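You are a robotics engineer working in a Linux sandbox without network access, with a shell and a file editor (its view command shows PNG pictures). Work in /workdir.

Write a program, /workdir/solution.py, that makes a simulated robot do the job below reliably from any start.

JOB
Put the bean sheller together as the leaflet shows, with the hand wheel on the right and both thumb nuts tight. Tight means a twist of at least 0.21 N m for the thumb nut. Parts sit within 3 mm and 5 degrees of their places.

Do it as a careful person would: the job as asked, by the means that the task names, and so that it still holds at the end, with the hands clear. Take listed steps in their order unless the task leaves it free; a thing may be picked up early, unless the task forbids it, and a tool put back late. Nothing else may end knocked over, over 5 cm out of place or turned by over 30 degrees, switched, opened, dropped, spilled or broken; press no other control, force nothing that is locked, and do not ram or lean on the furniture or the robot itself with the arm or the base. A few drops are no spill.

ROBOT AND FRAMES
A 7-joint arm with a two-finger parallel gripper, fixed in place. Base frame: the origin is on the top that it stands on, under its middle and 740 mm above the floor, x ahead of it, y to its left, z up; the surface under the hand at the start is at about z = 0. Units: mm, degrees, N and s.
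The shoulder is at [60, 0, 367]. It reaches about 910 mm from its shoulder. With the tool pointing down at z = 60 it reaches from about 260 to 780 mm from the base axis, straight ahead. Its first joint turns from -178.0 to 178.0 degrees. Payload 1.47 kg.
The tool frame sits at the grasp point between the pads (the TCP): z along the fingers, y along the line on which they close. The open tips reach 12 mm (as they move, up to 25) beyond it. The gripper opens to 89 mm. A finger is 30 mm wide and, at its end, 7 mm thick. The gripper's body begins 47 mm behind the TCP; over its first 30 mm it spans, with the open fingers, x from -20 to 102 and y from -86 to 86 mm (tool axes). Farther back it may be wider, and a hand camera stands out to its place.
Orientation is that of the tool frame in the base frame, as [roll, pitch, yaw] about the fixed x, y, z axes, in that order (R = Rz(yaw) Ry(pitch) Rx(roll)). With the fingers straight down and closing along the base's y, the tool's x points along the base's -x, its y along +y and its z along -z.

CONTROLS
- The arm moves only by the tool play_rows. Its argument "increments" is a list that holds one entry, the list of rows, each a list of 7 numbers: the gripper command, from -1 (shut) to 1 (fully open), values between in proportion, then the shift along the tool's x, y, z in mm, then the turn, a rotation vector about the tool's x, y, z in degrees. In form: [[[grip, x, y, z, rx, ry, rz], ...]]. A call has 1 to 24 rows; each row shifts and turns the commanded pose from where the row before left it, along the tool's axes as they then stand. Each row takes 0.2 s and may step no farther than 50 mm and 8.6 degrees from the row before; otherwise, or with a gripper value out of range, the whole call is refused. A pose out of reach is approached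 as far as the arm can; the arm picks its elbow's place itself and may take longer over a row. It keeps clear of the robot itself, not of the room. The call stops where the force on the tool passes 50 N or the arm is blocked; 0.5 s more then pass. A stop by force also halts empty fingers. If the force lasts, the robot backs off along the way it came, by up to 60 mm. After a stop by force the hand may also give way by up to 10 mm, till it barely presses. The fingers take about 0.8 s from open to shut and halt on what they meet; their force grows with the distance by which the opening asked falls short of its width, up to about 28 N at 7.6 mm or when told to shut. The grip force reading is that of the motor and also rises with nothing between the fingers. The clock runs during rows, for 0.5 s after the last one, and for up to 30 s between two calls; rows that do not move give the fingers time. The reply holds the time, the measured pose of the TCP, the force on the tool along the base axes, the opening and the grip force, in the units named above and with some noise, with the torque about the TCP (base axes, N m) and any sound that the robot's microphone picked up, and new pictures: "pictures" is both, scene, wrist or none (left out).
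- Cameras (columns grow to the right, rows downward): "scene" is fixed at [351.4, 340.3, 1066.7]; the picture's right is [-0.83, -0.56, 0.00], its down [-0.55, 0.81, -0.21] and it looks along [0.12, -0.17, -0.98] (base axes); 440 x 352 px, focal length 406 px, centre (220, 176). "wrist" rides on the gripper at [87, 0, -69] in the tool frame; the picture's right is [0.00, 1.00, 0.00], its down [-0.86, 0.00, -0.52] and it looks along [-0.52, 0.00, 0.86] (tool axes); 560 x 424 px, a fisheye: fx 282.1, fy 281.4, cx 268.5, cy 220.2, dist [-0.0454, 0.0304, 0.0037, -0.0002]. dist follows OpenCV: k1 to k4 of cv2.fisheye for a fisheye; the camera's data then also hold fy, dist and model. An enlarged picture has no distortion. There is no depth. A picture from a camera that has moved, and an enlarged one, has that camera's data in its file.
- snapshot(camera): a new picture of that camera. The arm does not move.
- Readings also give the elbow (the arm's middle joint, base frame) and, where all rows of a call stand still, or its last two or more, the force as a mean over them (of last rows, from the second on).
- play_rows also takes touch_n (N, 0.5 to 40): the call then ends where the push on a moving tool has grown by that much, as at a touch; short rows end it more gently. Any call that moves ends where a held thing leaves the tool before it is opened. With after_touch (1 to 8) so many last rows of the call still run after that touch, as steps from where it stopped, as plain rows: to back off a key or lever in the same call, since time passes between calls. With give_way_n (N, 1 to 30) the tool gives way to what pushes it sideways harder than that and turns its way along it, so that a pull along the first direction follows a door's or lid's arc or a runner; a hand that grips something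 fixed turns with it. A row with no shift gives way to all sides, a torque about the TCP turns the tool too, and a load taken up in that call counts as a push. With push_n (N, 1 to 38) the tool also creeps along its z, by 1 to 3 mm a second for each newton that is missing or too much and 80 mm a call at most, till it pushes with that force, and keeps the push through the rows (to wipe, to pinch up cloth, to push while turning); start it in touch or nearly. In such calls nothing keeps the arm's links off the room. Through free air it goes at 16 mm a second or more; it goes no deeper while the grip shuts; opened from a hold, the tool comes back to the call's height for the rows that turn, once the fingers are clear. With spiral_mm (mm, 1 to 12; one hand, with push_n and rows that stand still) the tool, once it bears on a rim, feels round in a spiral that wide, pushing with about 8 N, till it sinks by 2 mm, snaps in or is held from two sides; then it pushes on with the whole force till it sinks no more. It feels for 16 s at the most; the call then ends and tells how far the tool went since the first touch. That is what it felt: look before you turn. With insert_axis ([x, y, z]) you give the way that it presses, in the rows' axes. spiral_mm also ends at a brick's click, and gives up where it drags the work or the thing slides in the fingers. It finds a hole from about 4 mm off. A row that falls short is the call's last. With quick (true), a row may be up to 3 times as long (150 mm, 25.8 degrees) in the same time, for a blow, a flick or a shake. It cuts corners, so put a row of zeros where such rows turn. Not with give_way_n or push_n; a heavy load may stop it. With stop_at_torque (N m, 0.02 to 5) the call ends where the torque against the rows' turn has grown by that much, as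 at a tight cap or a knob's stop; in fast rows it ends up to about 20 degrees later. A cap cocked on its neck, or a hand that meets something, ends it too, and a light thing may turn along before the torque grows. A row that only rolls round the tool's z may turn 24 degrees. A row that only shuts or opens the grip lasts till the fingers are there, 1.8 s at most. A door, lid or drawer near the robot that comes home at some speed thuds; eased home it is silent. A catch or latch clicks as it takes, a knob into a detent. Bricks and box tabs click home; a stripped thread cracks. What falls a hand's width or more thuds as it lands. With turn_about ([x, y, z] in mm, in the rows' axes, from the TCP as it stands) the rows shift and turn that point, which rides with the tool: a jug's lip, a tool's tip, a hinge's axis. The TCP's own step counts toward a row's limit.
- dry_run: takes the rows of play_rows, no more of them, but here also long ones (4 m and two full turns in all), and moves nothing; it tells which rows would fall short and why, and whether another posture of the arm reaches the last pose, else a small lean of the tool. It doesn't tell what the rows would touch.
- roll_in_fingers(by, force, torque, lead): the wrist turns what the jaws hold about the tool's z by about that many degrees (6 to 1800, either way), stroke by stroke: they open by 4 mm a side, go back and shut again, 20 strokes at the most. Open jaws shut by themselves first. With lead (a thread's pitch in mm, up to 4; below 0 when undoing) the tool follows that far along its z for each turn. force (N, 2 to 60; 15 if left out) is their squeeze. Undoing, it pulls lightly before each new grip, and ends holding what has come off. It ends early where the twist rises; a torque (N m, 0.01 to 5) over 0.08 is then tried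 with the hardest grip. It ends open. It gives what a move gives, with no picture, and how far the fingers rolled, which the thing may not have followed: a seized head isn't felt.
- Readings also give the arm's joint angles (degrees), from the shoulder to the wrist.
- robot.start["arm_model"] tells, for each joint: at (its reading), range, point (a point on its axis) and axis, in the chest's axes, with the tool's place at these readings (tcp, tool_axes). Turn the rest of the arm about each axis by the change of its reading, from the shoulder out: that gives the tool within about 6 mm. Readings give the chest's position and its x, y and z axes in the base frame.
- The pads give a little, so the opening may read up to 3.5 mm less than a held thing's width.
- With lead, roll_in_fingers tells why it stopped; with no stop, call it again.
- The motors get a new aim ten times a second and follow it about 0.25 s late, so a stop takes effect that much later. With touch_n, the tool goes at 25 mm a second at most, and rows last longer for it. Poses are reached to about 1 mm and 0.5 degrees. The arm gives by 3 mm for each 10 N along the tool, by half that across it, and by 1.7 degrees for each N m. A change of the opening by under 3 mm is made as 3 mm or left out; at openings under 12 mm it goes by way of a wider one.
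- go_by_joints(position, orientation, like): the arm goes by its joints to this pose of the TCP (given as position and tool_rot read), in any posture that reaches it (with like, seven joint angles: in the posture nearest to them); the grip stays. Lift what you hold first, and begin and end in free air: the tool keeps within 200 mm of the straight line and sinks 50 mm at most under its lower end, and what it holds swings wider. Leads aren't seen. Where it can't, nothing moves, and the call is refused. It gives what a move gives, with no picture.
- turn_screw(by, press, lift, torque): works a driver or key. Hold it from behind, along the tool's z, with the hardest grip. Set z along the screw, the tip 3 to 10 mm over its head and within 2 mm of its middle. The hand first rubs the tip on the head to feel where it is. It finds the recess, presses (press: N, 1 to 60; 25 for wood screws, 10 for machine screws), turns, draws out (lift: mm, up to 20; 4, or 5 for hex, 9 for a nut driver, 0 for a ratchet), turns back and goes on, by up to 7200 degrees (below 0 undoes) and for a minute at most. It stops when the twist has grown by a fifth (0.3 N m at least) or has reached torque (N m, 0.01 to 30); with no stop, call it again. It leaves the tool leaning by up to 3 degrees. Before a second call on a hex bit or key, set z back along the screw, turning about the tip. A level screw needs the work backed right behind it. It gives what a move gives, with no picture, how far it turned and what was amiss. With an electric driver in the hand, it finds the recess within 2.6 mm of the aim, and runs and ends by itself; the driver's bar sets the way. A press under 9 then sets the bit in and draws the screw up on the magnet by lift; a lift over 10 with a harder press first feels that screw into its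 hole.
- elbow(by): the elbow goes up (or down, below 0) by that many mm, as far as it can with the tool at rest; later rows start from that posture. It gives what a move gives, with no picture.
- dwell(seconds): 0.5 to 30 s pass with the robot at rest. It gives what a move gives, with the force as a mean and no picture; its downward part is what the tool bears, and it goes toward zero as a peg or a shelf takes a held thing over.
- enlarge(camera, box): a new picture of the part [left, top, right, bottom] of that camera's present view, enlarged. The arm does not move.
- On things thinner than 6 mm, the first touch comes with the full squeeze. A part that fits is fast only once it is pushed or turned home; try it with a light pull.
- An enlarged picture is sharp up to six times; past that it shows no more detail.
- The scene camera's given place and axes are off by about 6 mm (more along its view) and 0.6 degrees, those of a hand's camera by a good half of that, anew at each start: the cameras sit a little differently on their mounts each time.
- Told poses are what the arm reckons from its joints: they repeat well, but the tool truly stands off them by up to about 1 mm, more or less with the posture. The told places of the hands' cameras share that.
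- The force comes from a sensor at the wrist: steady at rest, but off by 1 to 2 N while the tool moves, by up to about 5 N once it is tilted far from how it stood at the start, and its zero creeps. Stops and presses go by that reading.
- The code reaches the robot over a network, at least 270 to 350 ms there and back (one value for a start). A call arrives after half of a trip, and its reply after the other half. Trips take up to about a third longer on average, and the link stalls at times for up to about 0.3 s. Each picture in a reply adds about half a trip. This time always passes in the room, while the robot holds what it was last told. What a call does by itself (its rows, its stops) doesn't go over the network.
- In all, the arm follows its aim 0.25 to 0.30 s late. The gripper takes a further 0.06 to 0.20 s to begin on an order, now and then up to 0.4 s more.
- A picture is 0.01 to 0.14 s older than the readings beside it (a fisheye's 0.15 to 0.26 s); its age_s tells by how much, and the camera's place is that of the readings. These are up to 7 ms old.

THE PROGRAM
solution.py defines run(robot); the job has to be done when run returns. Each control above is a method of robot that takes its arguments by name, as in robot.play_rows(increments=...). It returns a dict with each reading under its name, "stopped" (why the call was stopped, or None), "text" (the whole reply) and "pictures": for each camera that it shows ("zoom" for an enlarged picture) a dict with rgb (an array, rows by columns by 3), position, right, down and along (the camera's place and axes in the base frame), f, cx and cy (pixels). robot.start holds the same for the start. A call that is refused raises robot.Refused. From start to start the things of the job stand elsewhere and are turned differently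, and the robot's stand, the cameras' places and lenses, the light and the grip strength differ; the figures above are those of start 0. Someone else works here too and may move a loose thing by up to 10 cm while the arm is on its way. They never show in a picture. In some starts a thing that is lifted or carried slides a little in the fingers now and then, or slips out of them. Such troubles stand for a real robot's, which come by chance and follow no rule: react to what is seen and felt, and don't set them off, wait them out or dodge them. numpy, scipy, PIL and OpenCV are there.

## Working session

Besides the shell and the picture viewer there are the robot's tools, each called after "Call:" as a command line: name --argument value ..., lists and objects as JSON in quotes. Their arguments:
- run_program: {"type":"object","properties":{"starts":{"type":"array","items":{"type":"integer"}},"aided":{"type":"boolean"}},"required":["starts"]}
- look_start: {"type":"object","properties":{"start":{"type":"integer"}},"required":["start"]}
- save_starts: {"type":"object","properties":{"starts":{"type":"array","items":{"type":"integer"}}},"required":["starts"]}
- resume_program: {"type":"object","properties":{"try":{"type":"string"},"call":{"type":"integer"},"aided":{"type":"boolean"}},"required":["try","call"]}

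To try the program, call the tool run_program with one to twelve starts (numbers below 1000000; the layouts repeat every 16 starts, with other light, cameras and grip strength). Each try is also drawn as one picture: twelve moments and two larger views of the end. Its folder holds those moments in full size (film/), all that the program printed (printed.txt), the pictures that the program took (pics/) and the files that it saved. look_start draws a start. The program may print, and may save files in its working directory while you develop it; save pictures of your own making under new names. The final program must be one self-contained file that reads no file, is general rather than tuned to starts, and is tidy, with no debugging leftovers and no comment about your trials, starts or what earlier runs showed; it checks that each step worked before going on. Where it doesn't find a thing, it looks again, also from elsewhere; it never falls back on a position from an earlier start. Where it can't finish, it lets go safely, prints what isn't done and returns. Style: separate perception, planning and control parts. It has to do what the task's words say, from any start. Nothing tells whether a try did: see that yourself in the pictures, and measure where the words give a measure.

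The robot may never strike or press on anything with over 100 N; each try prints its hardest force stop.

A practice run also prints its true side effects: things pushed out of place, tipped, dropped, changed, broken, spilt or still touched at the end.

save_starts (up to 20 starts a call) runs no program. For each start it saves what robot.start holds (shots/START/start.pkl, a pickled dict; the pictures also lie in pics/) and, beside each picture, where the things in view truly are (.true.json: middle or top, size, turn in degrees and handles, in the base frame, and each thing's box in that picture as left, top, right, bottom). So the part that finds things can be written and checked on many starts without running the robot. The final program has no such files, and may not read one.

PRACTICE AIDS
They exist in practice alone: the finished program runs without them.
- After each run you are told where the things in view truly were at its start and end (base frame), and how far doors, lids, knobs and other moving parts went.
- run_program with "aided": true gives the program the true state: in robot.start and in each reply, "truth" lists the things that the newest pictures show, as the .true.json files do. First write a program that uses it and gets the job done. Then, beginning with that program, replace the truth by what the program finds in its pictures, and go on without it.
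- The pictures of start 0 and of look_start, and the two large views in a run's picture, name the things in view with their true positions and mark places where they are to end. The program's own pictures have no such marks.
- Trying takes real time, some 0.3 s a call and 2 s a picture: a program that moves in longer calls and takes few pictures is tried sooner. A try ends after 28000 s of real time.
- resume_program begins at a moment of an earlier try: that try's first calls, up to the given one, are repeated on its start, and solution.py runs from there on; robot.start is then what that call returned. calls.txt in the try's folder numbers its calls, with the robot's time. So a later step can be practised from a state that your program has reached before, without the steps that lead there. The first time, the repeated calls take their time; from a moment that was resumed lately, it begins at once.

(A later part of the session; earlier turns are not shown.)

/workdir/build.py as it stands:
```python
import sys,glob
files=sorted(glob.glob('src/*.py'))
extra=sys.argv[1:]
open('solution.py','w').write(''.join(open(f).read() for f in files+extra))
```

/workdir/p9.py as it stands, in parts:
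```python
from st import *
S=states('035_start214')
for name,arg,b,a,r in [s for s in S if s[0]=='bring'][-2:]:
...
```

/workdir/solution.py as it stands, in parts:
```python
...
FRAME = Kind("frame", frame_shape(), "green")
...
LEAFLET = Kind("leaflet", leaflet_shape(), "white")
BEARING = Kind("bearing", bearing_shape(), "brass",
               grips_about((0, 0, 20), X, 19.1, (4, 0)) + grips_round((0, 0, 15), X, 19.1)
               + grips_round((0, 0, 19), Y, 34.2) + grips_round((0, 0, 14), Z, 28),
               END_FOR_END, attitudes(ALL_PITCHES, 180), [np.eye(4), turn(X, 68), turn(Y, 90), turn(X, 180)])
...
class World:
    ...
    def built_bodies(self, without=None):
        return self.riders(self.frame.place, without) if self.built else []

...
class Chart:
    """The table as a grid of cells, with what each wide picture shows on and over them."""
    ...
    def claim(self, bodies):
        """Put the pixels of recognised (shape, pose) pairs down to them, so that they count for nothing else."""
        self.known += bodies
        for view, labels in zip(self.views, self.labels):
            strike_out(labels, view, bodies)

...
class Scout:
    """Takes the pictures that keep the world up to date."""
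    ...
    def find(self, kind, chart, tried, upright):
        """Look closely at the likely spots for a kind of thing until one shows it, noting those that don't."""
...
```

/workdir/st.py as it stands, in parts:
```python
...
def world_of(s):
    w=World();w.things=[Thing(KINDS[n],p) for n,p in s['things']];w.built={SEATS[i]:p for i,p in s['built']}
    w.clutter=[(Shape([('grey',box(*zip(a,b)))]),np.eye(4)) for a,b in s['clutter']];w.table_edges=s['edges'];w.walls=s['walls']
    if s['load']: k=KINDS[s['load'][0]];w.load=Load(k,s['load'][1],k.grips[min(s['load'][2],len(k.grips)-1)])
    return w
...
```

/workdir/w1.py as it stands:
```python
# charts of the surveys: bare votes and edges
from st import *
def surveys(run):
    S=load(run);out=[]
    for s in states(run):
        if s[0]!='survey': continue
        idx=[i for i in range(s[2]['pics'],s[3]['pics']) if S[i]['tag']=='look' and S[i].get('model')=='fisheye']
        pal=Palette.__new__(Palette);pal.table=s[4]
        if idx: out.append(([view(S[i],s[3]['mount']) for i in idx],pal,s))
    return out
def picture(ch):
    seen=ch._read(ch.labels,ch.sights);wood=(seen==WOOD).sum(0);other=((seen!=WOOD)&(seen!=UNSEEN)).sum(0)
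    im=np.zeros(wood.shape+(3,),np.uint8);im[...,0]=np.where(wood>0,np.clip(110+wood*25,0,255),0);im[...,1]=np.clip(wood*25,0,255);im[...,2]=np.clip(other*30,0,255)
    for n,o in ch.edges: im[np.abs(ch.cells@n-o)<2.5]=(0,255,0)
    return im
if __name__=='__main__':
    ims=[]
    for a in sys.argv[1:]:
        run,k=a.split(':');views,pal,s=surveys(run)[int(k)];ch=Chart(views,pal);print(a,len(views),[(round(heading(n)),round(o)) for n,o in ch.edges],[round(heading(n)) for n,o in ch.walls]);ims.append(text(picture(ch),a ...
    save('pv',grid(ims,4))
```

```bash
cd /workdir && cat src/24_chart.py
```

```text
# --------------------------------------------------------------------------
# Perception: colours, and a chart of the table from many pictures
# --------------------------------------------------------------------------

WOOD, GREEN, BRASS, BROWN, BLACK, PALE, OTHER, UNSEEN = range(8)
LABELS = {"green": GREEN, "brass": BRASS, "brown": BROWN, "black": BLACK,
          "grey": PALE, "cream": PALE, "white": PALE, "steel": PALE}


def hues(rgb):
    """Red and blue against green, in logarithms, which shade does not change and a colour cast only shifts."""
    logs = np.log(rgb + 6.0)
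    return logs[..., [0, 2]] - logs[..., [1]]


class Palette:
    """Sorts pixels into the job's materials by how their hue differs from the table's."""
    HUES = [(WOOD, (0, 0)), (GREEN, (-0.68, 0.12)), (BROWN, (0.13, -0.08)), (PALE, (-0.14, 0.25)),
            (BRASS, (0.13, -0.48)), (BRASS, (-0.33, -0.62)), (BRASS, (0.25, -1.2))]  # brass mirrors green and itself
    SCALE = np.array([1, 0.45])

    def __init__(self, views):
        ring = np.vstack([circle(SHOULDER * X, radius) for radius in range(220, 420, 8)])
        ring = ring[ring[:, 0] > 100]
        seen = [hues(view.sample(pixels[view.shows(pixels, 10)][None]))[0]
                for view in views if view.shows(pixels := view.project(ring), 10).any()]
        seen = np.vstack(seen)
        alike = np.linalg.norm((seen[::7, None] - seen) * self.SCALE, axis=2) < 0.03
        self.table = np.median(seen[alike[alike.sum(1).argmax()]], axis=0)

    def labels(self, view):
        hue = (hues(view.smooth) - self.table) * self.SCALE
        wood = hue[np.linalg.norm(hue, axis=-1) < 0.07]
        if wood.size > 0.2 * hue.size:
            hue -= np.median(wood, axis=0)
        misses = np.array([np.linalg.norm(hue - self.SCALE * own, axis=-1) for _, own in self.HUES])
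        labels = np.array([label for label, _ in self.HUES], np.uint8)[misses.argmin(0)]
        labels[misses.min(0) > 0.3] = OTHER
        light = view.smooth.mean(-1)
        usual = np.percentile(light[labels == WOOD] if (labels == WOOD).mean() > 0.05 else light, 60)
        labels[(labels == PALE) & (light < 0.47 * usual)] = BLACK
        labels[(labels == WOOD) & (light < 0.25 * usual)] = BLACK
        labels[(view.smooth[..., 0] > 240) & (hue[..., 1] < -0.05)] = BRASS  # it shines beyond the camera's range
        glare = (labels == PALE) & (view.smooth[..., 0] > 232) & (hue[..., 1] < 0.085)
        fringe = (labels == PALE) & grown(labels == GREEN, 2)
        labels[glare | fringe | view.outside | grown(silhouette(view.hidden_by + ROBOT_BASE, view), 4)] = UNSEEN
        return labels


def grown(mask, pixels):
    return cv2.dilate(mask.astype(np.uint8), np.ones((2 * pixels + 1,) * 2)) > 0


def silhouette(bodies, camera, label=None):
    """The pixels that (shape, pose) pairs cover, or only their pieces of one material."""
    mask = np.zeros(camera.size[::-1], np.uint8)
    for shape, place in bodies:
        for piece, colour in zip(shape.pieces if camera.fisheye is None else shape.wires, shape.colours):
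            points = carry(place, piece)
            points = points[carry(inverse(camera.camera), points)[:, 2] > 5]
            if len(points) > 2 and label in (None, LABELS[colour]):
                pixels = np.clip(camera.project(points), -5000, 5000)
                cv2.fillConvexPoly(mask, cv2.convexHull(np.round(pixels * 8).astype(np.int32)), 1, shift=3)
    return mask > 0


def strike_out(labels, view, bodies):
    """Take the pixels that known (shape, pose) pairs account for out of a picture's labels."""
    for shape, place in bodies:
        margin = int(2 * view.pixels_per_mm(place[:3, 3])) + 3
        for label in {LABELS[colour] for colour in shape.colours}:
            covered = grown(silhouette([(shape, place)], view, label), margin)
            labels[covered & ((labels == label) | (shape is LEAFLET.shape))] = UNSEEN


def best_match(evidence, inside, rim):
    """Where a mask has most evidence inside it and least on a rim round it: the contrast and the mask's corner."""
    ring = grown(inside, rim) & ~inside
    template = (inside / inside.sum() - ring / ring.sum()).astype(np.float32)
    _, contrast, _, corner = cv2.minMaxLoc(cv2.matchTemplate(evidence.astype(np.float32), template, cv2.TM_CCORR))
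    return contrast, np.array(corner)


def agreement(thing, views, labels):
    """The share of a thing's silhouette that has its colour in the views, less that share just outside."""
    own, lead, weight = LABELS[thing.kind.colour], 0.0, 0
    for view, image in zip(views, labels):
        inside = silhouette([thing.body], view, own)
        ring = grown(inside, int(2 * view.pixels_per_mm(thing.middle)) + 2) & ~inside
        seen = (image[inside] != UNSEEN).sum()
        if seen and ring.any():
            lead += (image[inside] == own).sum() - seen * (image[ring] == own).mean()
            weight += seen
    return lead / max(weight, 1)


class Evidence:
    """Where a view shows a kind's colour, at a size at which its silhouettes are quickly matched."""
    RIM, BORDER = 4, 30

    def __init__(self, kind, view, labels, middle):
        self.shape, self.own = kind.shape, LABELS[kind.colour]
        self.camera = view.resized(32 / (kind.shape.radius * view.pixels_per_mm(middle)))
        shares = np.where(labels == UNSEEN, 0.4, labels == self.own).astype(np.float32)
        self.shares = np.pad(cv2.resize(shares, tuple(self.camera.size), interpolation=cv2.INTER_AREA),
                             self.BORDER, constant_values=0.4)

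    def match(self, place):
        """The best contrast of a pose's silhouette anywhere in the picture, and the ray through its middle there."""
        mask, pixel = silhouette([(self.shape, place)], self.camera, self.own), self.camera.project(carry(place, self.shape.middle))
        if not mask.any():
            return 0.0, self.camera.rays(pixel)
        left, top, width, height = cv2.boundingRect(mask.astype(np.uint8))
        contrast, corner = best_match(self.shares, np.pad(mask[top:top + height, left:left + width], self.RIM), self.RIM)
        return contrast, self.camera.rays(pixel + corner + self.RIM - self.BORDER - (left, top))


def shifted_to_suit(kind, place, evidences):
    """A pose moved to where its silhouettes suit the views, keeping its height if there is but one; and its contrast."""
    middle = carry(place, kind.shape.middle)
    contrasts, rays = zip(*(evidence.match(place) for evidence in evidences))
    across = [np.eye(3) - np.outer(ray, ray) for ray in rays] + [1e-5 * np.diag(Z)]
    points = [evidence.camera.camera[:3, 3] for evidence in evidences] + [middle]
    crossing = np.linalg.solve(sum(across), sum(matrix @ point for matrix, point in zip(across, points)))
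    apart = max(np.linalg.norm(matrix @ (crossing - point)) for matrix, point in zip(across, points))
    return np.mean(contrasts) - 0.5 * apart / kind.shape.radius, pose(crossing - middle) @ place


def likely_places(kind, poses, evidences, yaw_step, count):
    """Turn poses about the vertical and shift them to suit the views' colours; the best few that differ."""
    matches = [shifted_to_suit(kind, kind.turned(place, Z, yaw), evidences)
               for place in poses for yaw in range(0, 360, yaw_step)]
    chosen = []
    for contrast, place in sorted(matches, key=lambda match: -match[0]):
        if contrast > 0.15 and len(chosen) < count and all(kind.angle_apart(place, other) > 30 for other in chosen):
            chosen.append(place)
    return chosen


def tumbled_places(kind, spot, evidences):
    """The likeliest poses for a part that lies anyhow near a spot."""
    for stride, yaw_step, count in ((3, 45, 1), (1, 20, 8)):
        poses = [pose(spot) @ attitude @ pose(-kind.shape.middle) for attitude in kind.tumbled[::stride]]
        places = likely_places(kind, poses, evidences, yaw_step, count)
        spot = carry(places[0], kind.shape.middle) if places else spot
    for place in places:
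        best, place = shifted_to_suit(kind, place, evidences)
        for step, axis, way in itertools.product((7, 4, 2), (Z, X, Y), (-1, 1)):
            contrast, turned = shifted_to_suit(kind, kind.turned(place, axis, way * step), evidences)
            if contrast > best + 0.003:
                best, place = contrast, turned
        yield place


class Chart:
    """The table as a grid of cells, with what each wide picture shows on and over them."""
    CELL = 4.0
    TALLEST, FARTHEST = 280, 920

    def __init__(self, views, palette):
        self.views, self.palette, self.known = views, palette, []
        self.labels = [palette.labels(view) for view in views]
        xs, ys = np.meshgrid(np.arange(-500, 1100, self.CELL), np.arange(-1000, 1000, self.CELL))
        self.cells = np.stack([xs, ys, 0 * xs], -1)
        self.sights, self.layers = self._sights(self.cells), []
        self.bare = (self._read(self.labels, self.sights) == WOOD).any(0)
        self.edges = self._table_edges()
        self.on_table = self._within(self.cells, 8)
        self.walls = [edge for edge in self.edges if self._is_wall(*edge)]
        for view, labels in zip(views, self.labels):
            self._strike_out_walls(labels, view)
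        self.add_layers(self.on_table & (np.linalg.norm(self.cells - SHOULDER * X, axis=-1) < self.FARTHEST), (10, 22, 36, 55))

    def add_layers(self, area, levels):
        """Have things looked for at these heights over an area of cells."""
        self.layers += [(level, area, self._sights(self.cells[area] + level * Z)) for level in levels]

    def _within(self, points, margin):
        return np.all([points @ normal > offset + margin for normal, offset in self.edges], axis=0)

    def _is_wall(self, normal, offset):
        """Whether an edge is far from the robot's side of the table, and more than the limit of sight."""
        beyond = self._within(self.cells, -40) & (self.cells @ normal < offset - 10)
        seen = self._read(self.labels, [sight[beyond] for sight in self.sights])
        return offset < -350 and (seen == PALE).any(0).sum() > 0.3 * beyond.sum()

    def _strike_out_walls(self, labels, view):
        rows, columns = np.nonzero(labels == PALE)
        beyond = ~self._within(view.on_level(np.c_[columns, rows], 0), 8)
        labels[rows[beyond], columns[beyond]] = UNSEEN

    def _sights(self, points):
        """For each view, the index of each point's pixel; that of the dark corner for points that it shows badly."""
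        sights = []
        for view in self.views:
            pixels, way = np.round(view.project(points)).astype(np.int32), points - view.camera[:3, 3]
            shown = view.shows(pixels) & (np.linalg.norm(way[..., :2], axis=-1) < -2 * way[..., 2])
            sights.append(np.where(shown, pixels[..., 1] * view.size[0] + pixels[..., 0], 0).astype(np.int32))
        return sights

    @staticmethod
    def _read(images, sights):
        return np.array([image.ravel()[sight] for image, sight in zip(images, sights)])

    def _table_edges(self):
        """The sides of the rectangle round the wide stretches of bare table, each as (inward normal, offset)."""
        disc = cv2.getStructuringElement(cv2.MORPH_ELLIPSE, (17, 17))
        _, patches, sizes, _ = cv2.connectedComponentsWithStats(cv2.morphologyEx(self.bare.astype(np.uint8), cv2.MORPH_OPEN, disc))
        areas = sizes[1:, cv2.CC_STAT_AREA]
        points = self.cells[np.isin(patches, 1 + np.flatnonzero(areas > 0.15 * areas.max()))]
        angle = cv2.minAreaRect(points[:, :2].astype(np.float32))[2]
        normals = [turn(Z, angle + quarter)[:3, 0] for quarter in (0, 90, 180, 270)]
        return [(normal, np.sort(points @ normal)[40]) for normal in normals]

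    def claim(self, bodies):
        """Put the pixels of recognised (shape, pose) pairs down to them, so that they count for nothing else."""
        self.known += bodies
        for view, labels in zip(self.views, self.labels):
            strike_out(labels, view, bodies)

    def _unclaimed(self, view):
        labels = self.palette.labels(view)
        self._strike_out_walls(labels, view)
        strike_out(labels, view, self.known)
        return labels

    def _best(self, kind, fits, views, labels, least_support):
        """The thing for the fit that edges, colours and what it rests on bear out best; None if none convinces."""
        def merit(fit):
            thing, skin = Thing(kind, fit.place), carry(fit.place, kind.shape.skin)
            gaps = np.min([skin[:, 2]] + [shape.distance(carry(inverse(place), skin)) for shape, place in self.known], axis=0)
            close, wide = agreement(thing, views, labels), agreement(thing, self.views, self.labels)
            possible = wide > 0.22 and np.mean(gaps < -2) < 0.2
            return possible * (fit.support + close + wide - np.clip(0.08 * (abs(gaps.min()) - 2), 0, 0.25))

        merits = [merit(fit) if fit.support > least_support else 0 for fit in fits]
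        if max(merits, default=0) < 1.3:
            return None
        return Thing(kind, kind.settled(fits[np.argmax(merits)].place, 5, 4))

    def _resting_fits(self, kind, attitudes, spot, views, evidence, riders):
        """Fits for a thing that lies near a spot in one of these attitudes; the evidence is the first view's."""
        for attitude in attitudes:
            for place in likely_places(kind, [shift(*spot[:2]) @ attitude], [evidence], 10, 3):
                place = search(kind.shape, place, views[0], self.known + riders(place), 8, 8)
                yield refine(kind.shape, place, views, self.known + riders(place), ON_TABLE)

    def standing(self, kind, spot, view, riders):
        """The thing of this kind that a close view shows upright near a spot, or None.

        `riders` gives the (shape, pose) pairs that are built into it, for a pose of the thing.
        """
        labels, attitudes = self._unclaimed(view), [kind.lying(kind.resting[0]), *kind.cradled]
        fits = self._resting_fits(kind, attitudes, spot, [view], Evidence(kind, view, labels, spot), riders)
        return self._best(kind, list(fits), [view], [labels], 0.35)

    def fallen(self, kind, spot, views):
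        """The part of this kind that several close views show in any attitude near a spot, or None."""
        labels, attitudes = [self._unclaimed(view) for view in views], [*map(kind.lying, kind.resting), *kind.cradled]
        evidences = [Evidence(kind, view, image, spot) for view, image in zip(views, labels)]
        fits = [refine(kind.shape, place, views, self.known, Leeway((6, 6, 6), (15, 15, 15)), (3, 2, 1.4, 1, 0.7, 0.4))
                for place in tumbled_places(kind, spot, evidences)]
        fits += self._resting_fits(kind, attitudes, spot, views, evidences[0], lambda place: [])
        return self._best(kind, fits, views, labels, CONVINCING)

    def spots(self, kind):
        """Patches of cells where the pictures agree on this kind's colour, with their size against its own."""
        length, width, _ = kind.shape.high - kind.shape.low
        found = []
        for level, area, sights in self.layers:
            seen, agreed = self._read(self.labels, sights), np.zeros(area.shape, np.uint8)
            votes = (seen == LABELS[kind.colour]).sum(0)
            agreed[area] = (votes >= 2) & (votes >= 0.6 * (seen != UNSEEN).sum(0))
            agreed = cv2.morphologyEx(agreed, cv2.MORPH_OPEN, np.ones((2, 2)))
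            count, patches = cv2.connectedComponents(cv2.morphologyEx(agreed, cv2.MORPH_CLOSE, np.ones((3, 3))))
            found += [self.cells[patches == number] + level * Z for number in range(1, count)]
        sized = [(cells, len(cells) * self.CELL ** 2 / (length * width)) for cells in found]
        return [(cells, size) for cells, size in sized if 0.1 < size < 6]

    def leaflets(self):
        """The leaflets that stand along the table's edges, found from the patches of table that they hide."""
        known = self.on_table & (self._read(self.labels, self.sights) != UNSEEN).any(0)
        evidence, half, found = np.where(self.bare, 0, np.where(known, 1, 0.4)), 64, []
        nearby = self.cells[:2 * half + 1, :2 * half + 1] - self.cells[half, half]

        def footprint(points):
            return (np.abs(points[..., :2]) < LEAFLET.shape.high[:2]).all(-1)

        def match(normal, offset, skew):
            facing, strip = turn(Z, heading(normal) + 90 + skew), evidence * (self.cells @ normal - offset < 320)
            contrast, (column, row) = best_match(np.pad(strip, half, constant_values=0.4),
                                                 footprint(nearby @ facing[:3, :3]), 3)
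            return contrast, pose(self.cells[row, column]) @ facing

        for _ in range(3):
            contrast, place = max((match(*edge, skew) for edge in self.edges for skew in range(-12, 13, 2)),
                                  key=lambda entry: entry[0])
            if contrast < 0.5:
                break
            evidence[footprint(carry(inverse(place), self.cells))] = 0
            found.append(Thing(LEAFLET, refine(LEAFLET.shape, place, self.views, (), Leeway((8, 8, 0.3), (0.1, 0.1, 2))).place))
        return found

    def clutter(self):
        """Blocks, as (shape, pose) pairs, that stand for all on the table that is not claimed."""
        seen = self._read(self.labels, self.sights)
        claimed = [grown(silhouette(self.known, view), 4) for view in self.views]
        hidden = (seen != WOOD) & (seen != UNSEEN) & ~self._read(claimed, self.sights)
        taken = (hidden.sum(0) >= 2) & ~self.bare & self.on_table
        feet = self.cells[cv2.morphologyEx(taken.astype(np.uint8), cv2.MORPH_OPEN, np.ones((3, 3))) > 0]
        levels = np.arange(20, self.TALLEST + 1, 20)
        clear = (self._read(self.labels, self._sights(feet[:, None] + levels[:, None] * Z)) == WOOD).any(0)
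        heights = np.where(clear.any(1), levels[clear.argmax(1)], self.TALLEST)
        tiles, tile_of = np.unique(feet // 32, axis=0, return_inverse=True)
        blocks = []
        for members in (tile_of.ravel() == tile for tile in range(len(tiles))):
            low, high = feet[members].min(0) - self.CELL, feet[members].max(0) + self.CELL
            corners = box((low[0], high[0]), (low[1], high[1]), (0, heights[members].max()))
            blocks.append((Shape([("grey", corners)]), np.eye(4)))
        return blocks
```

```bash
cd /workdir && cat src/42_plan.py
```

```text
# --------------------------------------------------------------------------
# Planning: free room, grips and routes
# --------------------------------------------------------------------------

TRAVEL_HEIGHT = 138.0
TALLEST_PART = 73.0
LIFT = 12.0
STEEPEST = 62.0
EASY = 9.0  # the cost up to which a pick is taken without first moving the part to a better spot
WIDEST_GAP = 5.0  # under a part that is let go over the table
INSPECT_HEIGHT, LOOK_HEIGHT, SWEEP_HEIGHT = 215.0, 330.0, 400.0
PRESS_OPENING = 13.5
NUT_OPENING = 35.0
NUT_TIPS = 7.0  # mm of the finger tips over the foot of a tight nut
BALL_RADII = np.array([radius for _, _, radius in ARM_BALLS], float)
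TUCKED = posture(shift(400, 0, 400) @ turn(Z, 180) @ POINTING_DOWN)


@lru_cache(maxsize=None)
def hand_points(opening):
    fingers = finger_pieces(opening)
    return np.vstack([surface_points(fingers[0::3] + fingers[1::3], 5),
                      surface_points(fingers[2::3] + [HAND_BODY], 7), surface_points(HAND_FITTINGS, 14)])


@lru_cache(maxsize=None)
def hand_corners(opening):
    return hand_points(opening)[ConvexHull(hand_points(opening)).vertices]


class Room:
    """Tells how much room the robot has to spare, beyond a margin round each thing, less `grace`."""
    AMPLE = 25.0

    def __init__(self, world, without=None, grace=0.0):
        margins = {FRAME: 1.0, REST: 2.0, LEAFLET: 4.0}
        solids = [(*thing.body, margins.get(thing.kind, 3.0)) for thing in world.things if thing is not without]
        solids += [(*body, 1.0) for body in world.built_bodies(without)] + [(*body, 6.0) for body in world.clutter]
        solids += [(*body, 2.0) for body in ROBOT_BASE]
        self.solids = [(shape, inverse(place), margin - grace) for shape, place, margin in solids]
        self.middles = np.array([carry(place, shape.middle) for shape, place, _ in solids])
        self.radii = np.array([shape.radius + margin for shape, _, margin in solids])
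        self.walls = [(normal, offset + 15 - grace) for normal, offset in world.walls]

    def spare(self, points, radii=0.0):
        radii = np.broadcast_to(radii, len(points))
        least = min([self.AMPLE] + [(points @ normal - radii).min() - offset for normal, offset in self.walls])
        nearest = np.clip(self.middles, points.min(0), points.max(0))
        close = np.linalg.norm(nearest - self.middles, axis=1) - self.radii - radii.max() < self.AMPLE
        for shape, to_shape, margin in itertools.compress(self.solids, close):
            if shape is ARM_BASE and radii.any():
                continue
            local = carry(to_shape, points)
            near = np.maximum(shape.low - local, local - shape.high).max(1) - radii - margin < least
            if near.any():
                least = min(least, (shape.distance(local[near]) - radii[near]).min() - margin)
        return least

    def for_hand(self, tool, opening):
        points = carry(tool, hand_points(round(opening)))
        return self.spare(points) if points[:, 2].min() > 1.5 else -1.0

    def for_load(self, tool, load):
        return self.spare(carry(tool @ load.place, load.kind.shape.skin)) if load else self.AMPLE

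    def for_arm(self, joints):
        return self.spare(forward(joints)[1], BALL_RADII)

    def plainest(self, options):
        """The least awkward of these postures that leaves the arm room, or None."""
        ranked = options[awkwardness(options).argsort()]
        return next((joints for joints in ranked[:60:3] if self.for_arm(joints) > 5), None)


def lowest_point(tool, opening, load=None):
    hand = carry(tool, hand_corners(round(opening)))[:, 2].min()
    return min(hand, load.kind.shape.lowest(tool @ load.place)) if load else hand


def raised(tool, opening, load=None):
    """The pose straight over or under this one at which the hand and its load are free to travel."""
    return shift(z=TRAVEL_HEIGHT - lowest_point(tool, opening, load)) @ tool


def tilt(tool):
    return angle_between(tool[:3, 2], -Z)


def between(start, end, step=15.0):
    count = int(np.linalg.norm(end[:3, 3] - start[:3, 3]) / step) + 1
    return [blend(start, end, i / count) for i in range(count + 1)]


@dataclass
class Station:
    """A pose for the tool among the things, and the pose and posture above from which it gets there."""
    tool: np.ndarray
    hover: np.ndarray
    joints: np.ndarray
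    spare: float
    cost: float

    @property
    def near(self):
        """The pose on the way down from which on the hand may meet a loose thing."""
        return blend(self.tool, self.hover, min(TALLEST_PART / (self.hover - self.tool)[2, 3], 1))


def station(room, tool, hover, opening, low=None):
    """The station for a straight way between hover and tool, or None if that is blocked or out of reach."""
    spare = room.AMPLE
    for place in between(tool, hover):
        spare = min(spare, room.for_hand(place, opening))
        if spare <= 0:
            return None
    low = room.plainest(postures(tool)) if low is None else low
    high = None if low is None else posture(hover, low)
    if high is None or posture_change(low, high) > 60:
        return None
    spare = min(spare, room.for_arm(low), room.for_arm(high))
    cost = (tilt(tool) / 25) ** 2 + awkwardness([low, high]).max() + 4 * (1 - min(spare / 15, 1)) ** 2
    return Station(tool, hover, high, spare, cost) if spare > 0 else None


def table_station(room, place, load, slanting=False):
    """The station at which a part is put down at this place, or picked up there, `slanting` along the fingers."""
    tool, opening = place @ inverse(load.place), load.grip.opening
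    if tilt(tool) > STEEPEST:
        return None
    rise = max(TRAVEL_HEIGHT - lowest_point(tool, load.grip.width, load), 40)
    hover = tool @ shift(z=rise / tool[2, 2]) if slanting else shift(z=rise) @ tool
    found = station(room, tool, hover, opening)
    to_part = load.grip.tool @ inverse(tool)
    if (found and all(room.for_load(step, load) > -1.5 for step in between(shift(z=LIFT) @ tool, hover))
            and all(keeps_off(load.kind, to_part @ step, opening) for step in between(tool, hover)[1:5])):
        return found
    return None


def seat_station(room, place, load, seat):
    """The station at which a held part goes straight down to where it is let go."""
    tool = shift(z=seat.release) @ place @ inverse(load.place)
    hover = raised(tool, load.grip.opening, load)
    if tilt(tool) > seat.steepest or room.for_load(hover, load) <= 0:
        return None
    return station(room, tool, hover, load.grip.opening)


def deepest_push(room, tool, load):
    """How near to a seated pose the tool may push a part that drags, and so slides back in the fingers."""
    free = (height for height in range(-5, 50) if room.for_hand(shift(z=height) @ tool, load.grip.opening) > 0)
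    return next(free, 50)


def press_station(room, place, near):
    """The station at which the finger tips, astride the posts, bear on a seated bearing's flanges."""
    stations = []
    for lean, flip in itertools.product((0, -8, 8, -16, 16, -30, 30), (90, -90)):
        tips = place @ shift(z=BEARING_HEIGHT) @ turn(X, lean) @ turn(Z, flip) @ POINTING_DOWN
        tool = shift(z=15 * np.sin(np.radians(abs(lean)))) @ tips @ shift(z=-tip_reach(PRESS_OPENING))
        found = station(room, tool, raised(tool, PRESS_OPENING), PRESS_OPENING + 2)
        if found:
            stations.append((found.cost + 0.2 * abs(lean) + 0.004 * np.abs(found.joints - near).max(), found))
    return min(stations, key=lambda entry: entry[0])[1] if stations else None


def plan_strokes(room, place):
    """The station at which the strokes on a thumb nut begin, and how many degrees each may turn."""
    grip = place @ shift(z=NUT_TIPS + tip_reach(NUT_OPENING - 7)) @ POINTING_DOWN
    middle = room.plainest(np.vstack([postures(grip @ turn(Z, yaw)) for yaw in (0, 180)]) * (1, 1, 1, 1, 1, 1, 0))
    if middle is None:
        return None, 0
    stroke = [np.r_[middle[:6], last] for last in range(-130, 131, 10)]
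    runs = itertools.groupby(stroke, lambda joints: room.for_hand(forward(joints)[0], NUT_OPENING) > 0)
    for run in sorted((list(run) for free, run in runs if free), key=len, reverse=True):
        for first, joints in enumerate(run[:-3]):
            tool = forward(joints)[0]
            found = station(room, tool, raised(tool, NUT_OPENING), NUT_OPENING, joints)
            if found:
                return found, 10 * (len(run) - first - 1)
    return None, 0


def free_spots(world, room, thing):
    """Spots in easy reach with room for the part and for the hand above it, the nearer ones first."""
    spots = []
    for radius, bearing in itertools.product(range(280, 601, 30), range(-90, 91, 5)):
        spot = carry(pose(SHOULDER * X) @ turn(Z, bearing), radius * X)
        if all(spot @ normal - offset > 90 for normal, offset in world.table_edges):
            low = room.spare(np.array([spot + 20 * Z]), max(thing.kind.shape.radius, 30) + 20)
            high = room.spare(circle(spot + 110 * Z, 75), 25)
            if min(low, high) > 0:
                way = np.linalg.norm(spot - thing.middle) + np.linalg.norm(spot - world.frame.middle)
                spots.append((0.1 * way - 3 * (low + high) + 0.3 * abs(radius - 400), spot))
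    chosen = []
    for _, spot in sorted(spots, key=lambda entry: entry[0]):
        if all(np.linalg.norm(spot - other) > 70 for other in chosen):
            chosen.append(spot)
    return chosen[:6]


def keeps_off(kind, tool, opening):
    """Whether the hand keeps off a part, for a pose of the tool in the part's frame."""
    return kind.shape.distance(carry(tool, hand_points(round(opening)))).min() > 1.0


@lru_cache(maxsize=None)
def clears(kind, grip):
    """Whether only the pads' faces come near the part."""
    return keeps_off(kind, grip.tool, grip.width + 5)


@lru_cache(maxsize=None)
def serves_to_build(kind, grip):
    """Whether a grip fits, and keeps the part far enough from the hand camera to leave a view of the frame."""
    return grip.fits and kind.shape.distance(carry(grip.tool, CAMERA_ON_TOOL[None, :3, 3]))[0] > 48


def held_by(kind, grip):
    return Load(kind, inverse(grip.tool), grip)


def pick_station(room, kind, place, grip):
    """The station at which a part is picked up by a grip, or None."""
    if not clears(kind, grip):
        return None
    load = held_by(kind, grip)
    return table_station(room, place, load, slanting=True) or table_station(room, place, load)


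def transfer_options(grips, start, goals, steepest):
    """The ways to take a part from one pose to any of some others that keep the hand off the table, cheapest first.

    Each is the least that it can cost, the grip, the goal, and the gap under the part at which it is let go.
    """
    levels, level_of = np.unique(np.round([start, *goals], 4)[:, 2], axis=0, return_inverse=True)
    tilts, heights = np.zeros((2, len(grips), len(levels)))
    for row, grip in enumerate(grips):
        tilts[row] = np.degrees(np.arccos(np.clip(-levels[:, :3] @ grip.tool[:3, 2], -1, 1)))
        heights[row] = (carry(grip.tool, hand_corners(round(grip.opening))) @ levels[:, :3].T).min(0) + levels[:, 3]
    tilts, heights = tilts[:, level_of.ravel()], heights[:, level_of.ravel()]
    gaps = np.maximum(2.5 - heights[:, 1:], 0)
    costs = np.array([grip.cost for grip in grips])[:, None] + gaps / 2 + (tilts[:, :1] ** 2 + tilts[:, 1:] ** 2) / 25 ** 2
    rows, columns = np.nonzero((tilts[:, :1] < STEEPEST) & (heights[:, :1] > 1.5) & (tilts[:, 1:] < steepest) & (gaps < WIDEST_GAP))
    for option in costs[rows, columns].argsort():
        row, column = rows[option], columns[option]
        yield costs[row, column], grips[row], goals[column], gaps[row, column]


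@lru_cache(maxsize=None)
def turning_grips(kind, rank):
    """A few easy grips that take a part from one of its resting attitudes to one that is nearer to upright."""
    goals = [kind.lying(attitude) @ same for attitude in kind.resting[:rank] for same in kind.alike]
    by_direction = {}
    for _, grip, _, _ in transfer_options(kind.grips, kind.lying(kind.resting[rank]), goals, STEEPEST - 3):
        if len(by_direction) < 6 and clears(kind, grip):
            by_direction.setdefault(tuple(grip.tool[:3, 2].round(1)), grip)
    return list(by_direction.values())


def resting_places(world, room, thing):
    """Sets of poses for a part at free spots: the upright ones first, then others from which it can be turned on."""
    kind, spots = thing.kind, free_spots(world, room, thing)

    def cost_of_turning(place, rank):
        picks = (pick_station(room, kind, place, grip) for grip in turning_grips(kind, rank))
        return next((pick.cost for pick in picks if pick), np.inf)

    for rank, attitude in enumerate(kind.resting):
        places = [pose(spot) @ turn(Z, yaw) @ kind.lying(attitude) for spot in spots for yaw in range(0, 360, 45)]
        if rank:
            costs = [cost_of_turning(place, rank) for place in places]
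            places = [place for place, cost in zip(places, costs) if cost <= max(min(costs), EASY - 1)]
        yield list({tuple((place @ same).round(2).flat): place @ same for place in places for same in kind.alike}.values())


def plan_putting_down(world, tool):
    """The station at which the held part is put on the table, or None if there is no room.

    If the hand reaches lower than the part, it lets go with a small gap under that.
    """
    room, load = Room(world), world.load
    choices = itertools.tee(resting_places(world, room, Thing(load.kind, tool @ load.place)))
    for widest, sets in zip((WIDEST_GAP + 4, 25), choices):
        for goals in sets:
            gaps = [max(2.5 - lowest_point(goal @ inverse(load.place), load.grip.opening), 2) for goal in goals]
            stations = [found for goal, gap in zip(goals, gaps)
                        if gap < widest and (found := table_station(room, shift(z=gap) @ goal, load))]
            if stations:
                return min(stations, key=lambda found: found.cost)
    return None


@dataclass
class Transfer:
    """One pick, and the pose in the frame that the part goes to; None if it is only to be laid down better."""
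    thing: Thing
    load: Load
    pick: Station
    place: np.ndarray
    cost: float


def transfer_for(world, room, thing, seat, shunned, dearest_pick):
    """The cheapest way to take a part to a seat or, failing that, to where it lies better; or None."""
    kind = thing.kind
    pick = lru_cache(maxsize=None)(partial(pick_station, room, kind, thing.place))

    def cheapest(grips, goals, put, steepest):
        puts, best = {}, (np.inf, None, None)
        for least, grip, goal, gap in transfer_options(grips, thing.place, goals, steepest):
            if least >= best[0] - 1:
                break
            if pick(grip) and pick(grip).cost < dearest_pick:
                key = (grip.width, *np.round(goal @ grip.tool, 1).flat)
                if key not in puts:
                    puts[key] = put(room, shift(z=gap) @ goal, held_by(kind, grip))
                if puts[key] and (cost := grip.cost + gap / 2 + pick(grip).cost + puts[key].cost) < best[0]:
                    best = cost, grip, goal
        return best

    grips, frame = [grip for grip in kind.grips if grip not in shunned], world.frame.place
    cost, grip, goal = cheapest([grip for grip in grips if serves_to_build(kind, grip)],
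                                [frame @ seat.place @ same for same in kind.alike],
                                partial(seat_station, seat=seat), seat.steepest - 3)
    if grip:
        return Transfer(thing, held_by(kind, grip), pick(grip), inverse(frame) @ goal, cost)
    for goals in resting_places(world, room, thing):
        cost, grip, _ = cheapest(grips, goals, table_station, STEEPEST - 3)
        if grip:
            return Transfer(thing, held_by(kind, grip), pick(grip), None, cost + 20)
    return None


def plan_transfer(world, seat, tried):
    """The next transfer for a seat, with a part that lies on the frame if there is one; None if there is no way.

    `tried` lists grips to shun, each with the middle of the part that it was used on, or None for any part.
    """
    def shunned(part):
        return [grip for grip, middle in tried if middle is None or np.linalg.norm(middle - part.middle) < 5]

    parts = world.of_kind(seat.kind)
    on_frame = [part for part in parts if (np.abs(carry(inverse(world.frame.place), part.middle)) < FRAME.shape.high + 25).all()]
    for choice, (grace, dearest_pick) in itertools.product((on_frame, parts), ((0, EASY), (0, np.inf), (2.5, np.inf))):
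        transfers = [transfer_for(world, Room(world, part, grace), part, seat, shunned(part), dearest_pick) for part in choice]
        if any(transfers):
            return min(filter(None, transfers), key=lambda transfer: transfer.cost)
    return None


def over_table(azimuth, radius, height):
    """The tool pointing down at a place given about the arm's first axis, with the camera to its left."""
    return pose(SHOULDER * X) @ turn(Z, azimuth) @ shift(radius, 0, height) @ turn(Z, 90) @ POINTING_DOWN


def sweep(room, radius, roll, arm):
    """Postures along an arc high over the table, beginning at the end that is nearer to the hand."""
    tools = [over_table(azimuth, radius, SWEEP_HEIGHT) @ turn(Z, roll) for azimuth in range(-98, 95, 24)]
    arc = [joints for tool in tools if room.for_hand(tool, arm.opening) > 20
           and (joints := posture(tool)) is not None and room.for_arm(joints) > 20]
    return arc[::-1] if heading(arm.tool[:3, 3] - SHOULDER) > 0 else arc


def lookouts(room, target, opening, screens=(), height=LOOK_HEIGHT):
    """Postures from which the hand camera sees a point well, each from another side.

    Those come first from which the (shape, pose) pairs in `screens` hide least of what is round the point.
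    """
    def hidden(joints):
        eye = (forward(joints)[0] @ CAMERA_ON_TOOL)[:3, 3]
        rays = unit(circle(target, 12) - eye)
        return round(3 * np.mean(depth_along(screens, eye, rays) < np.linalg.norm(target - eye) - 15))

    way, found = target - SHOULDER, []
    radius = np.clip(np.hypot(*way[:2]), 330, 600)
    bases = [posture(over_table(heading(way) + aside, radius - back, height))
             for back, aside in ((0, 0), (80, 0), (0, 15), (0, -15), (160, 0), (0, 30), (0, -30))]
    for last in (0, 120, -120, 60, -60):
        for joints in (np.r_[base[:6], last] for base in bases if base is not None):
            tool = forward(joints)[0]
            right, down, along = carry(inverse(tool @ CAMERA_ON_TOOL), target)
            in_view = -0.8 * along < down < 0.1 * along and np.hypot(right, down) < along
            if in_view and min(room.for_hand(tool, opening), room.for_arm(joints)) > 10:
                found.append(joints)
                break
    return sorted(found, key=hidden)


def plan_route(room, start, end, opening, load=None):
    """Postures that lead from one posture to another by straight moves of the joints, or None."""
    def spare(joints):
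        tool, balls = forward(joints)
        return min(room.for_hand(tool, opening), room.for_load(tool, load), room.spare(balls, BALL_RADII),
                   lowest_point(tool, opening, load) - TRAVEL_HEIGHT + 16)

    def free(a, b):
        if (*a, *b) not in tested:
            wanted = min(8.0, spare(a) - 1, spare(b) - 1)
            count = int(np.abs((b - a) * (1, 1, 1, 1, 0.5, 0.5, 0.25)).max() / 1.5) + 2
            tested[(*a, *b)] = all(spare(joints) > wanted for joints in np.linspace(a, b, count)[1:-1])
        return tested[(*a, *b)]

    def escapes(joints):
        tool, tucked = forward(joints)[0], np.r_[heading(forward(joints)[0][:3, 3] - SHOULDER), TUCKED[1:6], joints[6]]
        higher = [(posture(shift(z=rise) @ tool, joints), rise) for rise in (40, 100, 180, 260)]
        ways = [([], 0)] + [([high], rise) for high, rise in higher if high is not None and spare(high) > 0]
        if spare(tucked) > 0:
            ways += [(way + [tucked], cost + 300) for way, cost in ways]
        return ways

    if spare(end) < -3:
        return None
    tested = {}
    pairs = sorted(itertools.product(escapes(start), escapes(end)), key=lambda pair: pair[0][1] + pair[1][1])
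    for (out, _), (back, _) in pairs:
        route = [start, *out, *back[::-1], end]
        if all(free(a, b) for a, b in zip(route, route[1:])):
            return [joints for a, b in zip(route, route[1:])
                    for joints in np.linspace(a, b, int(np.abs(b - a)[:4].max() / 50) + 2)[1:]]
    return None
```

```bash
cd /workdir && cat w4.py; echo ------; cat mock.py | head -120; echo -----; cat lib.py | head -80
```

```text
# replay every examine() of the later surveys of a run with the current code: w4.py RUN...
from w1 import *
import lib
NAME={'bearing':'roller bearing','chute':'feed chute','guard':'finger guard','thumb nut':'thumb nut','drive roller':'drive roller','pressure roller':'pressure roller'}
ROWS=[];_ag=agreement
def agreement(*a):
    r=_ag(*a);ROWS.append(r);return r
lib.agreement=agreement
FITS=[];_b=Chart._best
def _best(s,kind,fits,views,labels,least): FITS[:]=fits;ROWS.clear();return _b(s,kind,fits,views,labels,least)
Chart._best=_best
for arg in sys.argv[1:]:
    run,*only=arg.split(':');S=load(run)
    for k,(views,pal,s) in enumerate(surveys(run)):
        if k==0 or only and str(k) not in only: continue
        before,after=world_of(s[2]),world_of(s[3]);seat=SEATS[s[1]];kind=seat.kind
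        ch=Chart(views[:9],pal)
        kept=[t for t in after.things if t.kind in(FRAME,LEAFLET) or any(np.allclose(t.place,o.place) for o in before.things)]
        ch.claim([t.body for t in kept]+after.built_bodies())
        idx=[i for i in range(s[2]['pics'],s[3]['pics']) if S[i]['tag']=='find'][1:]
        for g in [idx[i:i+3] for i in range(0,len(idx)-2,3)][:8]:
            if g[2]-g[0]!=2: break
            vs=[view(S[i],s[3]['mount']) for i in g]
            rays=[v.rays((v.size-1)/2) for v in vs];A=[np.eye(3)-np.outer(r,r) for r in rays]
            spot=np.linalg.solve(sum(A),sum(a@v.camera[:3,3] for a,v in zip(A,vs)))
            th=ch.fallen(kind,spot,vs);good=[f for f in FITS if f.support>(.35 if "rs.py" in sys.argv[0] else .45)]
            rows=sorted(((f.support+c+d,f.support,c,d) for f,c,d in zip(good,ROWS[0::2],ROWS[1::2])),reverse=True)[:1]
            tr=[t for t in truth_of([S[i] for i in g]) if t['name']==NAME[kind.name] and np.linalg.norm(t['centre']-spot)<45]
            print(run,k,kind.name,spot.round(),np.round(rows,2),'->',th and (th.middle.round(),round(angle_between(th.place[:3,2],Z))),'truth',[(t['centre'],t['tilt']) for t in tr],flush=True)
            if th:
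                ch.claim([th.body])
                if 'PLAN' in __import__('os').environ and angle_between(th.place[:3,2],Z)>10:
                    w=world_of(s[3]);w.things=[t for t in w.things if np.linalg.norm(t.middle-th.middle)>10]+[th];t0=time.time();t=plan_transfer(w,seat,[])
                    print('   plan',t and (t.thing is th,round(t.cost,1),t.place is not None,round(tilt(t.pick.tool)),t.load.grip.width,round(t.pick.spare,1)),round(time.time()-t0))
------
# kinematic smoke test of the job logic
import sys,os,glob,pickle
src=''.join(open(f).read() for f in sorted(glob.glob('src/*.py'))+['dev/tap.py','dev/truth.py']);exec(compile(src,'sol','exec'))
class Refused(Exception): pass
class Mock:
    Refused=Refused
    def __init__(s,n):
        S=pickle.load(open(glob.glob(f'runs/01[14]_start{96+n}/shots.pkl')[0],'rb'));s.tr=list({(t['name'],tuple(t['centre'])):t for p in S for t in p.get('truth') or []}.values())
        s.pic=[p for p in S if p.get('model')=='fisheye'][0];s.q=TUCKED.copy();s.T=forward(s.q)[0];s.w=88.7;s.mz=0;s.turned=0;s.t=0;s.start=s.rep();s.start['pictures']={'wrist':s.p()}
    def p(s):
        C=s.T@CAMERA_ON_TOOL;return dict(s.pic,position=C[:3,3],right=C[:3,0],down=C[:3,1],along=C[:3,2])
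    def rep(s,st=None): return {'clock':round(s.t),'position':s.T[:3,3],'tool_rot':Rotation.from_matrix(s.T[:3,:3]).as_euler('xyz',degrees=True),'joint angles':s.q,'force':[0,0,0],'moment':[0,0,s.mz],'grip_width':s.w,'stopped':st,'text':''}
    def play_rows(s,increments,**k):
        rows=increments[0];assert 1<=len(rows)<=24;s.t+=.8
        for r in rows:
            assert np.linalg.norm(r[1:4])<=50 and (np.linalg.norm(r[4:])<=8.6 or (abs(r[6])<=24 and r[4]==r[5]==0)),r
            s.T=s.T@twist(np.r_[r[1:4],np.radians(r[4:])]);q=posture(s.T,s.q);s.t+=.2
            if q is None: log('UNREACHABLE',s.T[:3,3])
            else:
                if np.abs(q-s.q).max()>40: log('JUMP',s.q.round(),q.round())
                s.q=q
            s.w=max((r[0]+1)*44.4,WIDTH[0] if r[0]==-1 else 0)
        s.mz=.4 if rows[0][6]==3 and s.turned>1500 else 0
        if s.mz: s.turned=0
        if 'stop_at_torque' in k:
            s.turned+=sum(r[6] for r in rows)
            if s.turned>1500: return s.rep('torque amount asked')
        return s.rep()
    def go_by_joints(s,position,orientation,like): s.q=np.array(like);s.T=forward(s.q)[0];s.t+=3;return s.rep()
    def dwell(s,seconds): s.t+=1;return s.rep()
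    def snapshot(s,camera): return {'pictures':{'wrist':s.p()},'truth':s.tr}
    def enlarge(s,camera,box): return {'pictures':{'zoom':s.p()},'truth':s.tr}
WIDTH=[0]
_pick=Job.pick
def pick(s,th,g,st): WIDTH[0]=g.grip.width;return _pick(s,th,g,st)
Job.pick=pick
search=lambda shape,place,*a,**k:place
def refine(shape,start,*a,**k): return Fit(start,.8,np.eye(6))
calibrate=lambda shape,place,views:(np.eye(4),place)
for n in eval(sys.argv[1]):
    LOG=open(f'v/mock{n}.txt','w');t0=time.time();run(Mock(n));print(n,round(time.time()-t0),os.popen(f'grep -E "TROUBLE|JUMP|UNREACH|Error|END|put_down" v/mock{n}.txt | cut -c1-150| uniq | head -6').read())
-----
import glob,pickle,sys,time
for _f in sorted(glob.glob('/workdir/src/*.py')): exec(compile(open(_f).read(),_f,'exec'))
np.set_printoptions(suppress=True,precision=2,linewidth=170)
def calls(pat):
    f=open(glob.glob(f'/workdir/runs/{pat}/calls.pkl')[0],'rb')
    while True:
        try: yield pickle.load(f)
        except (EOFError,pickle.UnpicklingError): return
def load(pat):
    if glob.glob(f'/workdir/runs/{pat}/shots.pkl'): return pickle.load(open(glob.glob(f'/workdir/runs/{pat}/shots.pkl')[0],'rb'))
    S=[];n=-1
    for name,k,r,tag in calls(pat):
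        if r is None: continue
        n+=1
        if 'position' in r: l=r
        if n: S+=[dict(p,call=n,tag=tag,truth=r.get('truth'),tool=pose(l['position'],Rotation.from_euler('xyz',l['tool_rot'],degrees=True).as_matrix()),opening=l['grip_width']) for p in r.get('pictures',{}).values()]
    return S
def save(name,rgb): cv2.imwrite(f'/workdir/v/{name}.png',np.ascontiguousarray(np.clip(rgb,0,255).astype(np.uint8)[...,::-1]))
def grid(ims,cols):
    h=max(i.shape[0] for i in ims);w=max(i.shape[1] for i in ims)
    W=np.zeros((h*((len(ims)+cols-1)//cols),w*cols,3),np.uint8)
    for k,i in enumerate(ims): W[k//cols*h:k//cols*h+i.shape[0],k%cols*w:k%cols*w+i.shape[1]]=np.clip(i,0,255)
    return W
def P(x,y,yaw,z=0): return shift(x,y,z)@turn(Z,yaw)
def PT(t,z=0): return P(t['centre'][0],t['centre'][1],t['yaw'],z)
def overlay(v,bodies,k=1.0,gamma=.8,col=(255,0,0),others=()):
    im=cv2.resize((255*(v.rgb/255)**gamma).astype(np.uint8),None,fx=k,fy=k,interpolation=cv2.INTER_CUBIC)
    for sh,T in bodies:
        L=outline(sh,T,v,[b for b in bodies if b[1] is not T]+list(others),spacing=4/k)
        for u in (v.project(carry(T,L.points))+.5)*k-.5: cv2.circle(im,tuple(np.round(u*8).astype(int)),6,col,-1,cv2.LINE_AA,3)
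    return im
def truth_of(S):
    out={}
    for p in S:
        for t in p.get('truth') or []: out[(t['name'],tuple(t['centre']))]=t
    return list(out.values())
```

```bash
cd /workdir && cat w1.py | head -40; cat > t_find.py <<'EOF'
from w1 import *
run='035_start214'
for k,(views,pal,s) in enumerate(surveys(run)):
    if k==0: continue
    w=world_of(s[3]);ch=Chart(views[:9],pal)
    ch.claim([t.body for t in w.things if t.kind in (FRAME,LEAFLET)]+w.built_bodies())
    sc=Scout(None,w)
    seen=[]
    sc.examine=lambda kind,chart,cells,upright: seen.append(cells.mean(0).round()) or None
    for spots in ([],[np.array([300.,100,0])],[np.array([300.,100,0]),np.array([400.,-300,0])]):
        sc.mishap_spots=spots;seen.clear()
        print(k,len(spots),sc.find(BEARING,ch,[],False),[tuple(x) for x in np.array(seen).astype(int).tolist()])
    break
EOF
timeout 500 python3 t_find.py; python3 build.py; python3 -m pyflakes solution.py 2>&1 | head; wc -l solution.py; grep -nE "open\(|pickle|truth|log\(|TODO|debug" solution.py | head
```

```text
# charts of the surveys: bare votes and edges
from st import *
def surveys(run):
    S=load(run);out=[]
    for s in states(run):
        if s[0]!='survey': continue
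        idx=[i for i in range(s[2]['pics'],s[3]['pics']) if S[i]['tag']=='look' and S[i].get('model')=='fisheye']
        pal=Palette.__new__(Palette);pal.table=s[4]
        if idx: out.append(([view(S[i],s[3]['mount']) for i in idx],pal,s))
    return out
def picture(ch):
    seen=ch._read(ch.labels,ch.sights);wood=(seen==WOOD).sum(0);other=((seen!=WOOD)&(seen!=UNSEEN)).sum(0)
    im=np.zeros(wood.shape+(3,),np.uint8);im[...,0]=np.where(wood>0,np.clip(110+wood*25,0,255),0);im[...,1]=np.clip(wood*25,0,255);im[...,2]=np.clip(other*30,0,255)
    for n,o in ch.edges: im[np.abs(ch.cells@n-o)<2.5]=(0,255,0)
    return im
if __name__=='__main__':
    ims=[]
    for a in sys.argv[1:]:
        run,k=a.split(':');views,pal,s=surveys(run)[int(k)];ch=Chart(views,pal);print(a,len(views),[(round(heading(n)),round(o)) for n,o in ch.edges],[round(heading(n)) for n,o in ch.walls]);ims.append(text(picture(ch),a))
    save('pv',grid(ims,4))
1 0 None [(294, -867, 36), (21, -500, 22), (273, -840, 55), (396, -821, 10)]
1 1 None [(21, -500, 22), (294, -867, 36), (273, -840, 55), (396, -821, 10)]
1 2 None [(21, -500, 22), (294, -867, 36), (273, -840, 55), (396, -821, 10)]
python3.13: No module named pyflakes
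2416 solution.py
589:        slack = 1.5 * 1.4 ** max(round(np.log(slack / 1.5) / np.log(1.4)), 0)
852:    logs = np.log(rgb + 6.0)
2024:            return abs(np.log(size)) + ways[0] / 300 + (ways.min() / 150 if self.mishap_spots else 0)
```

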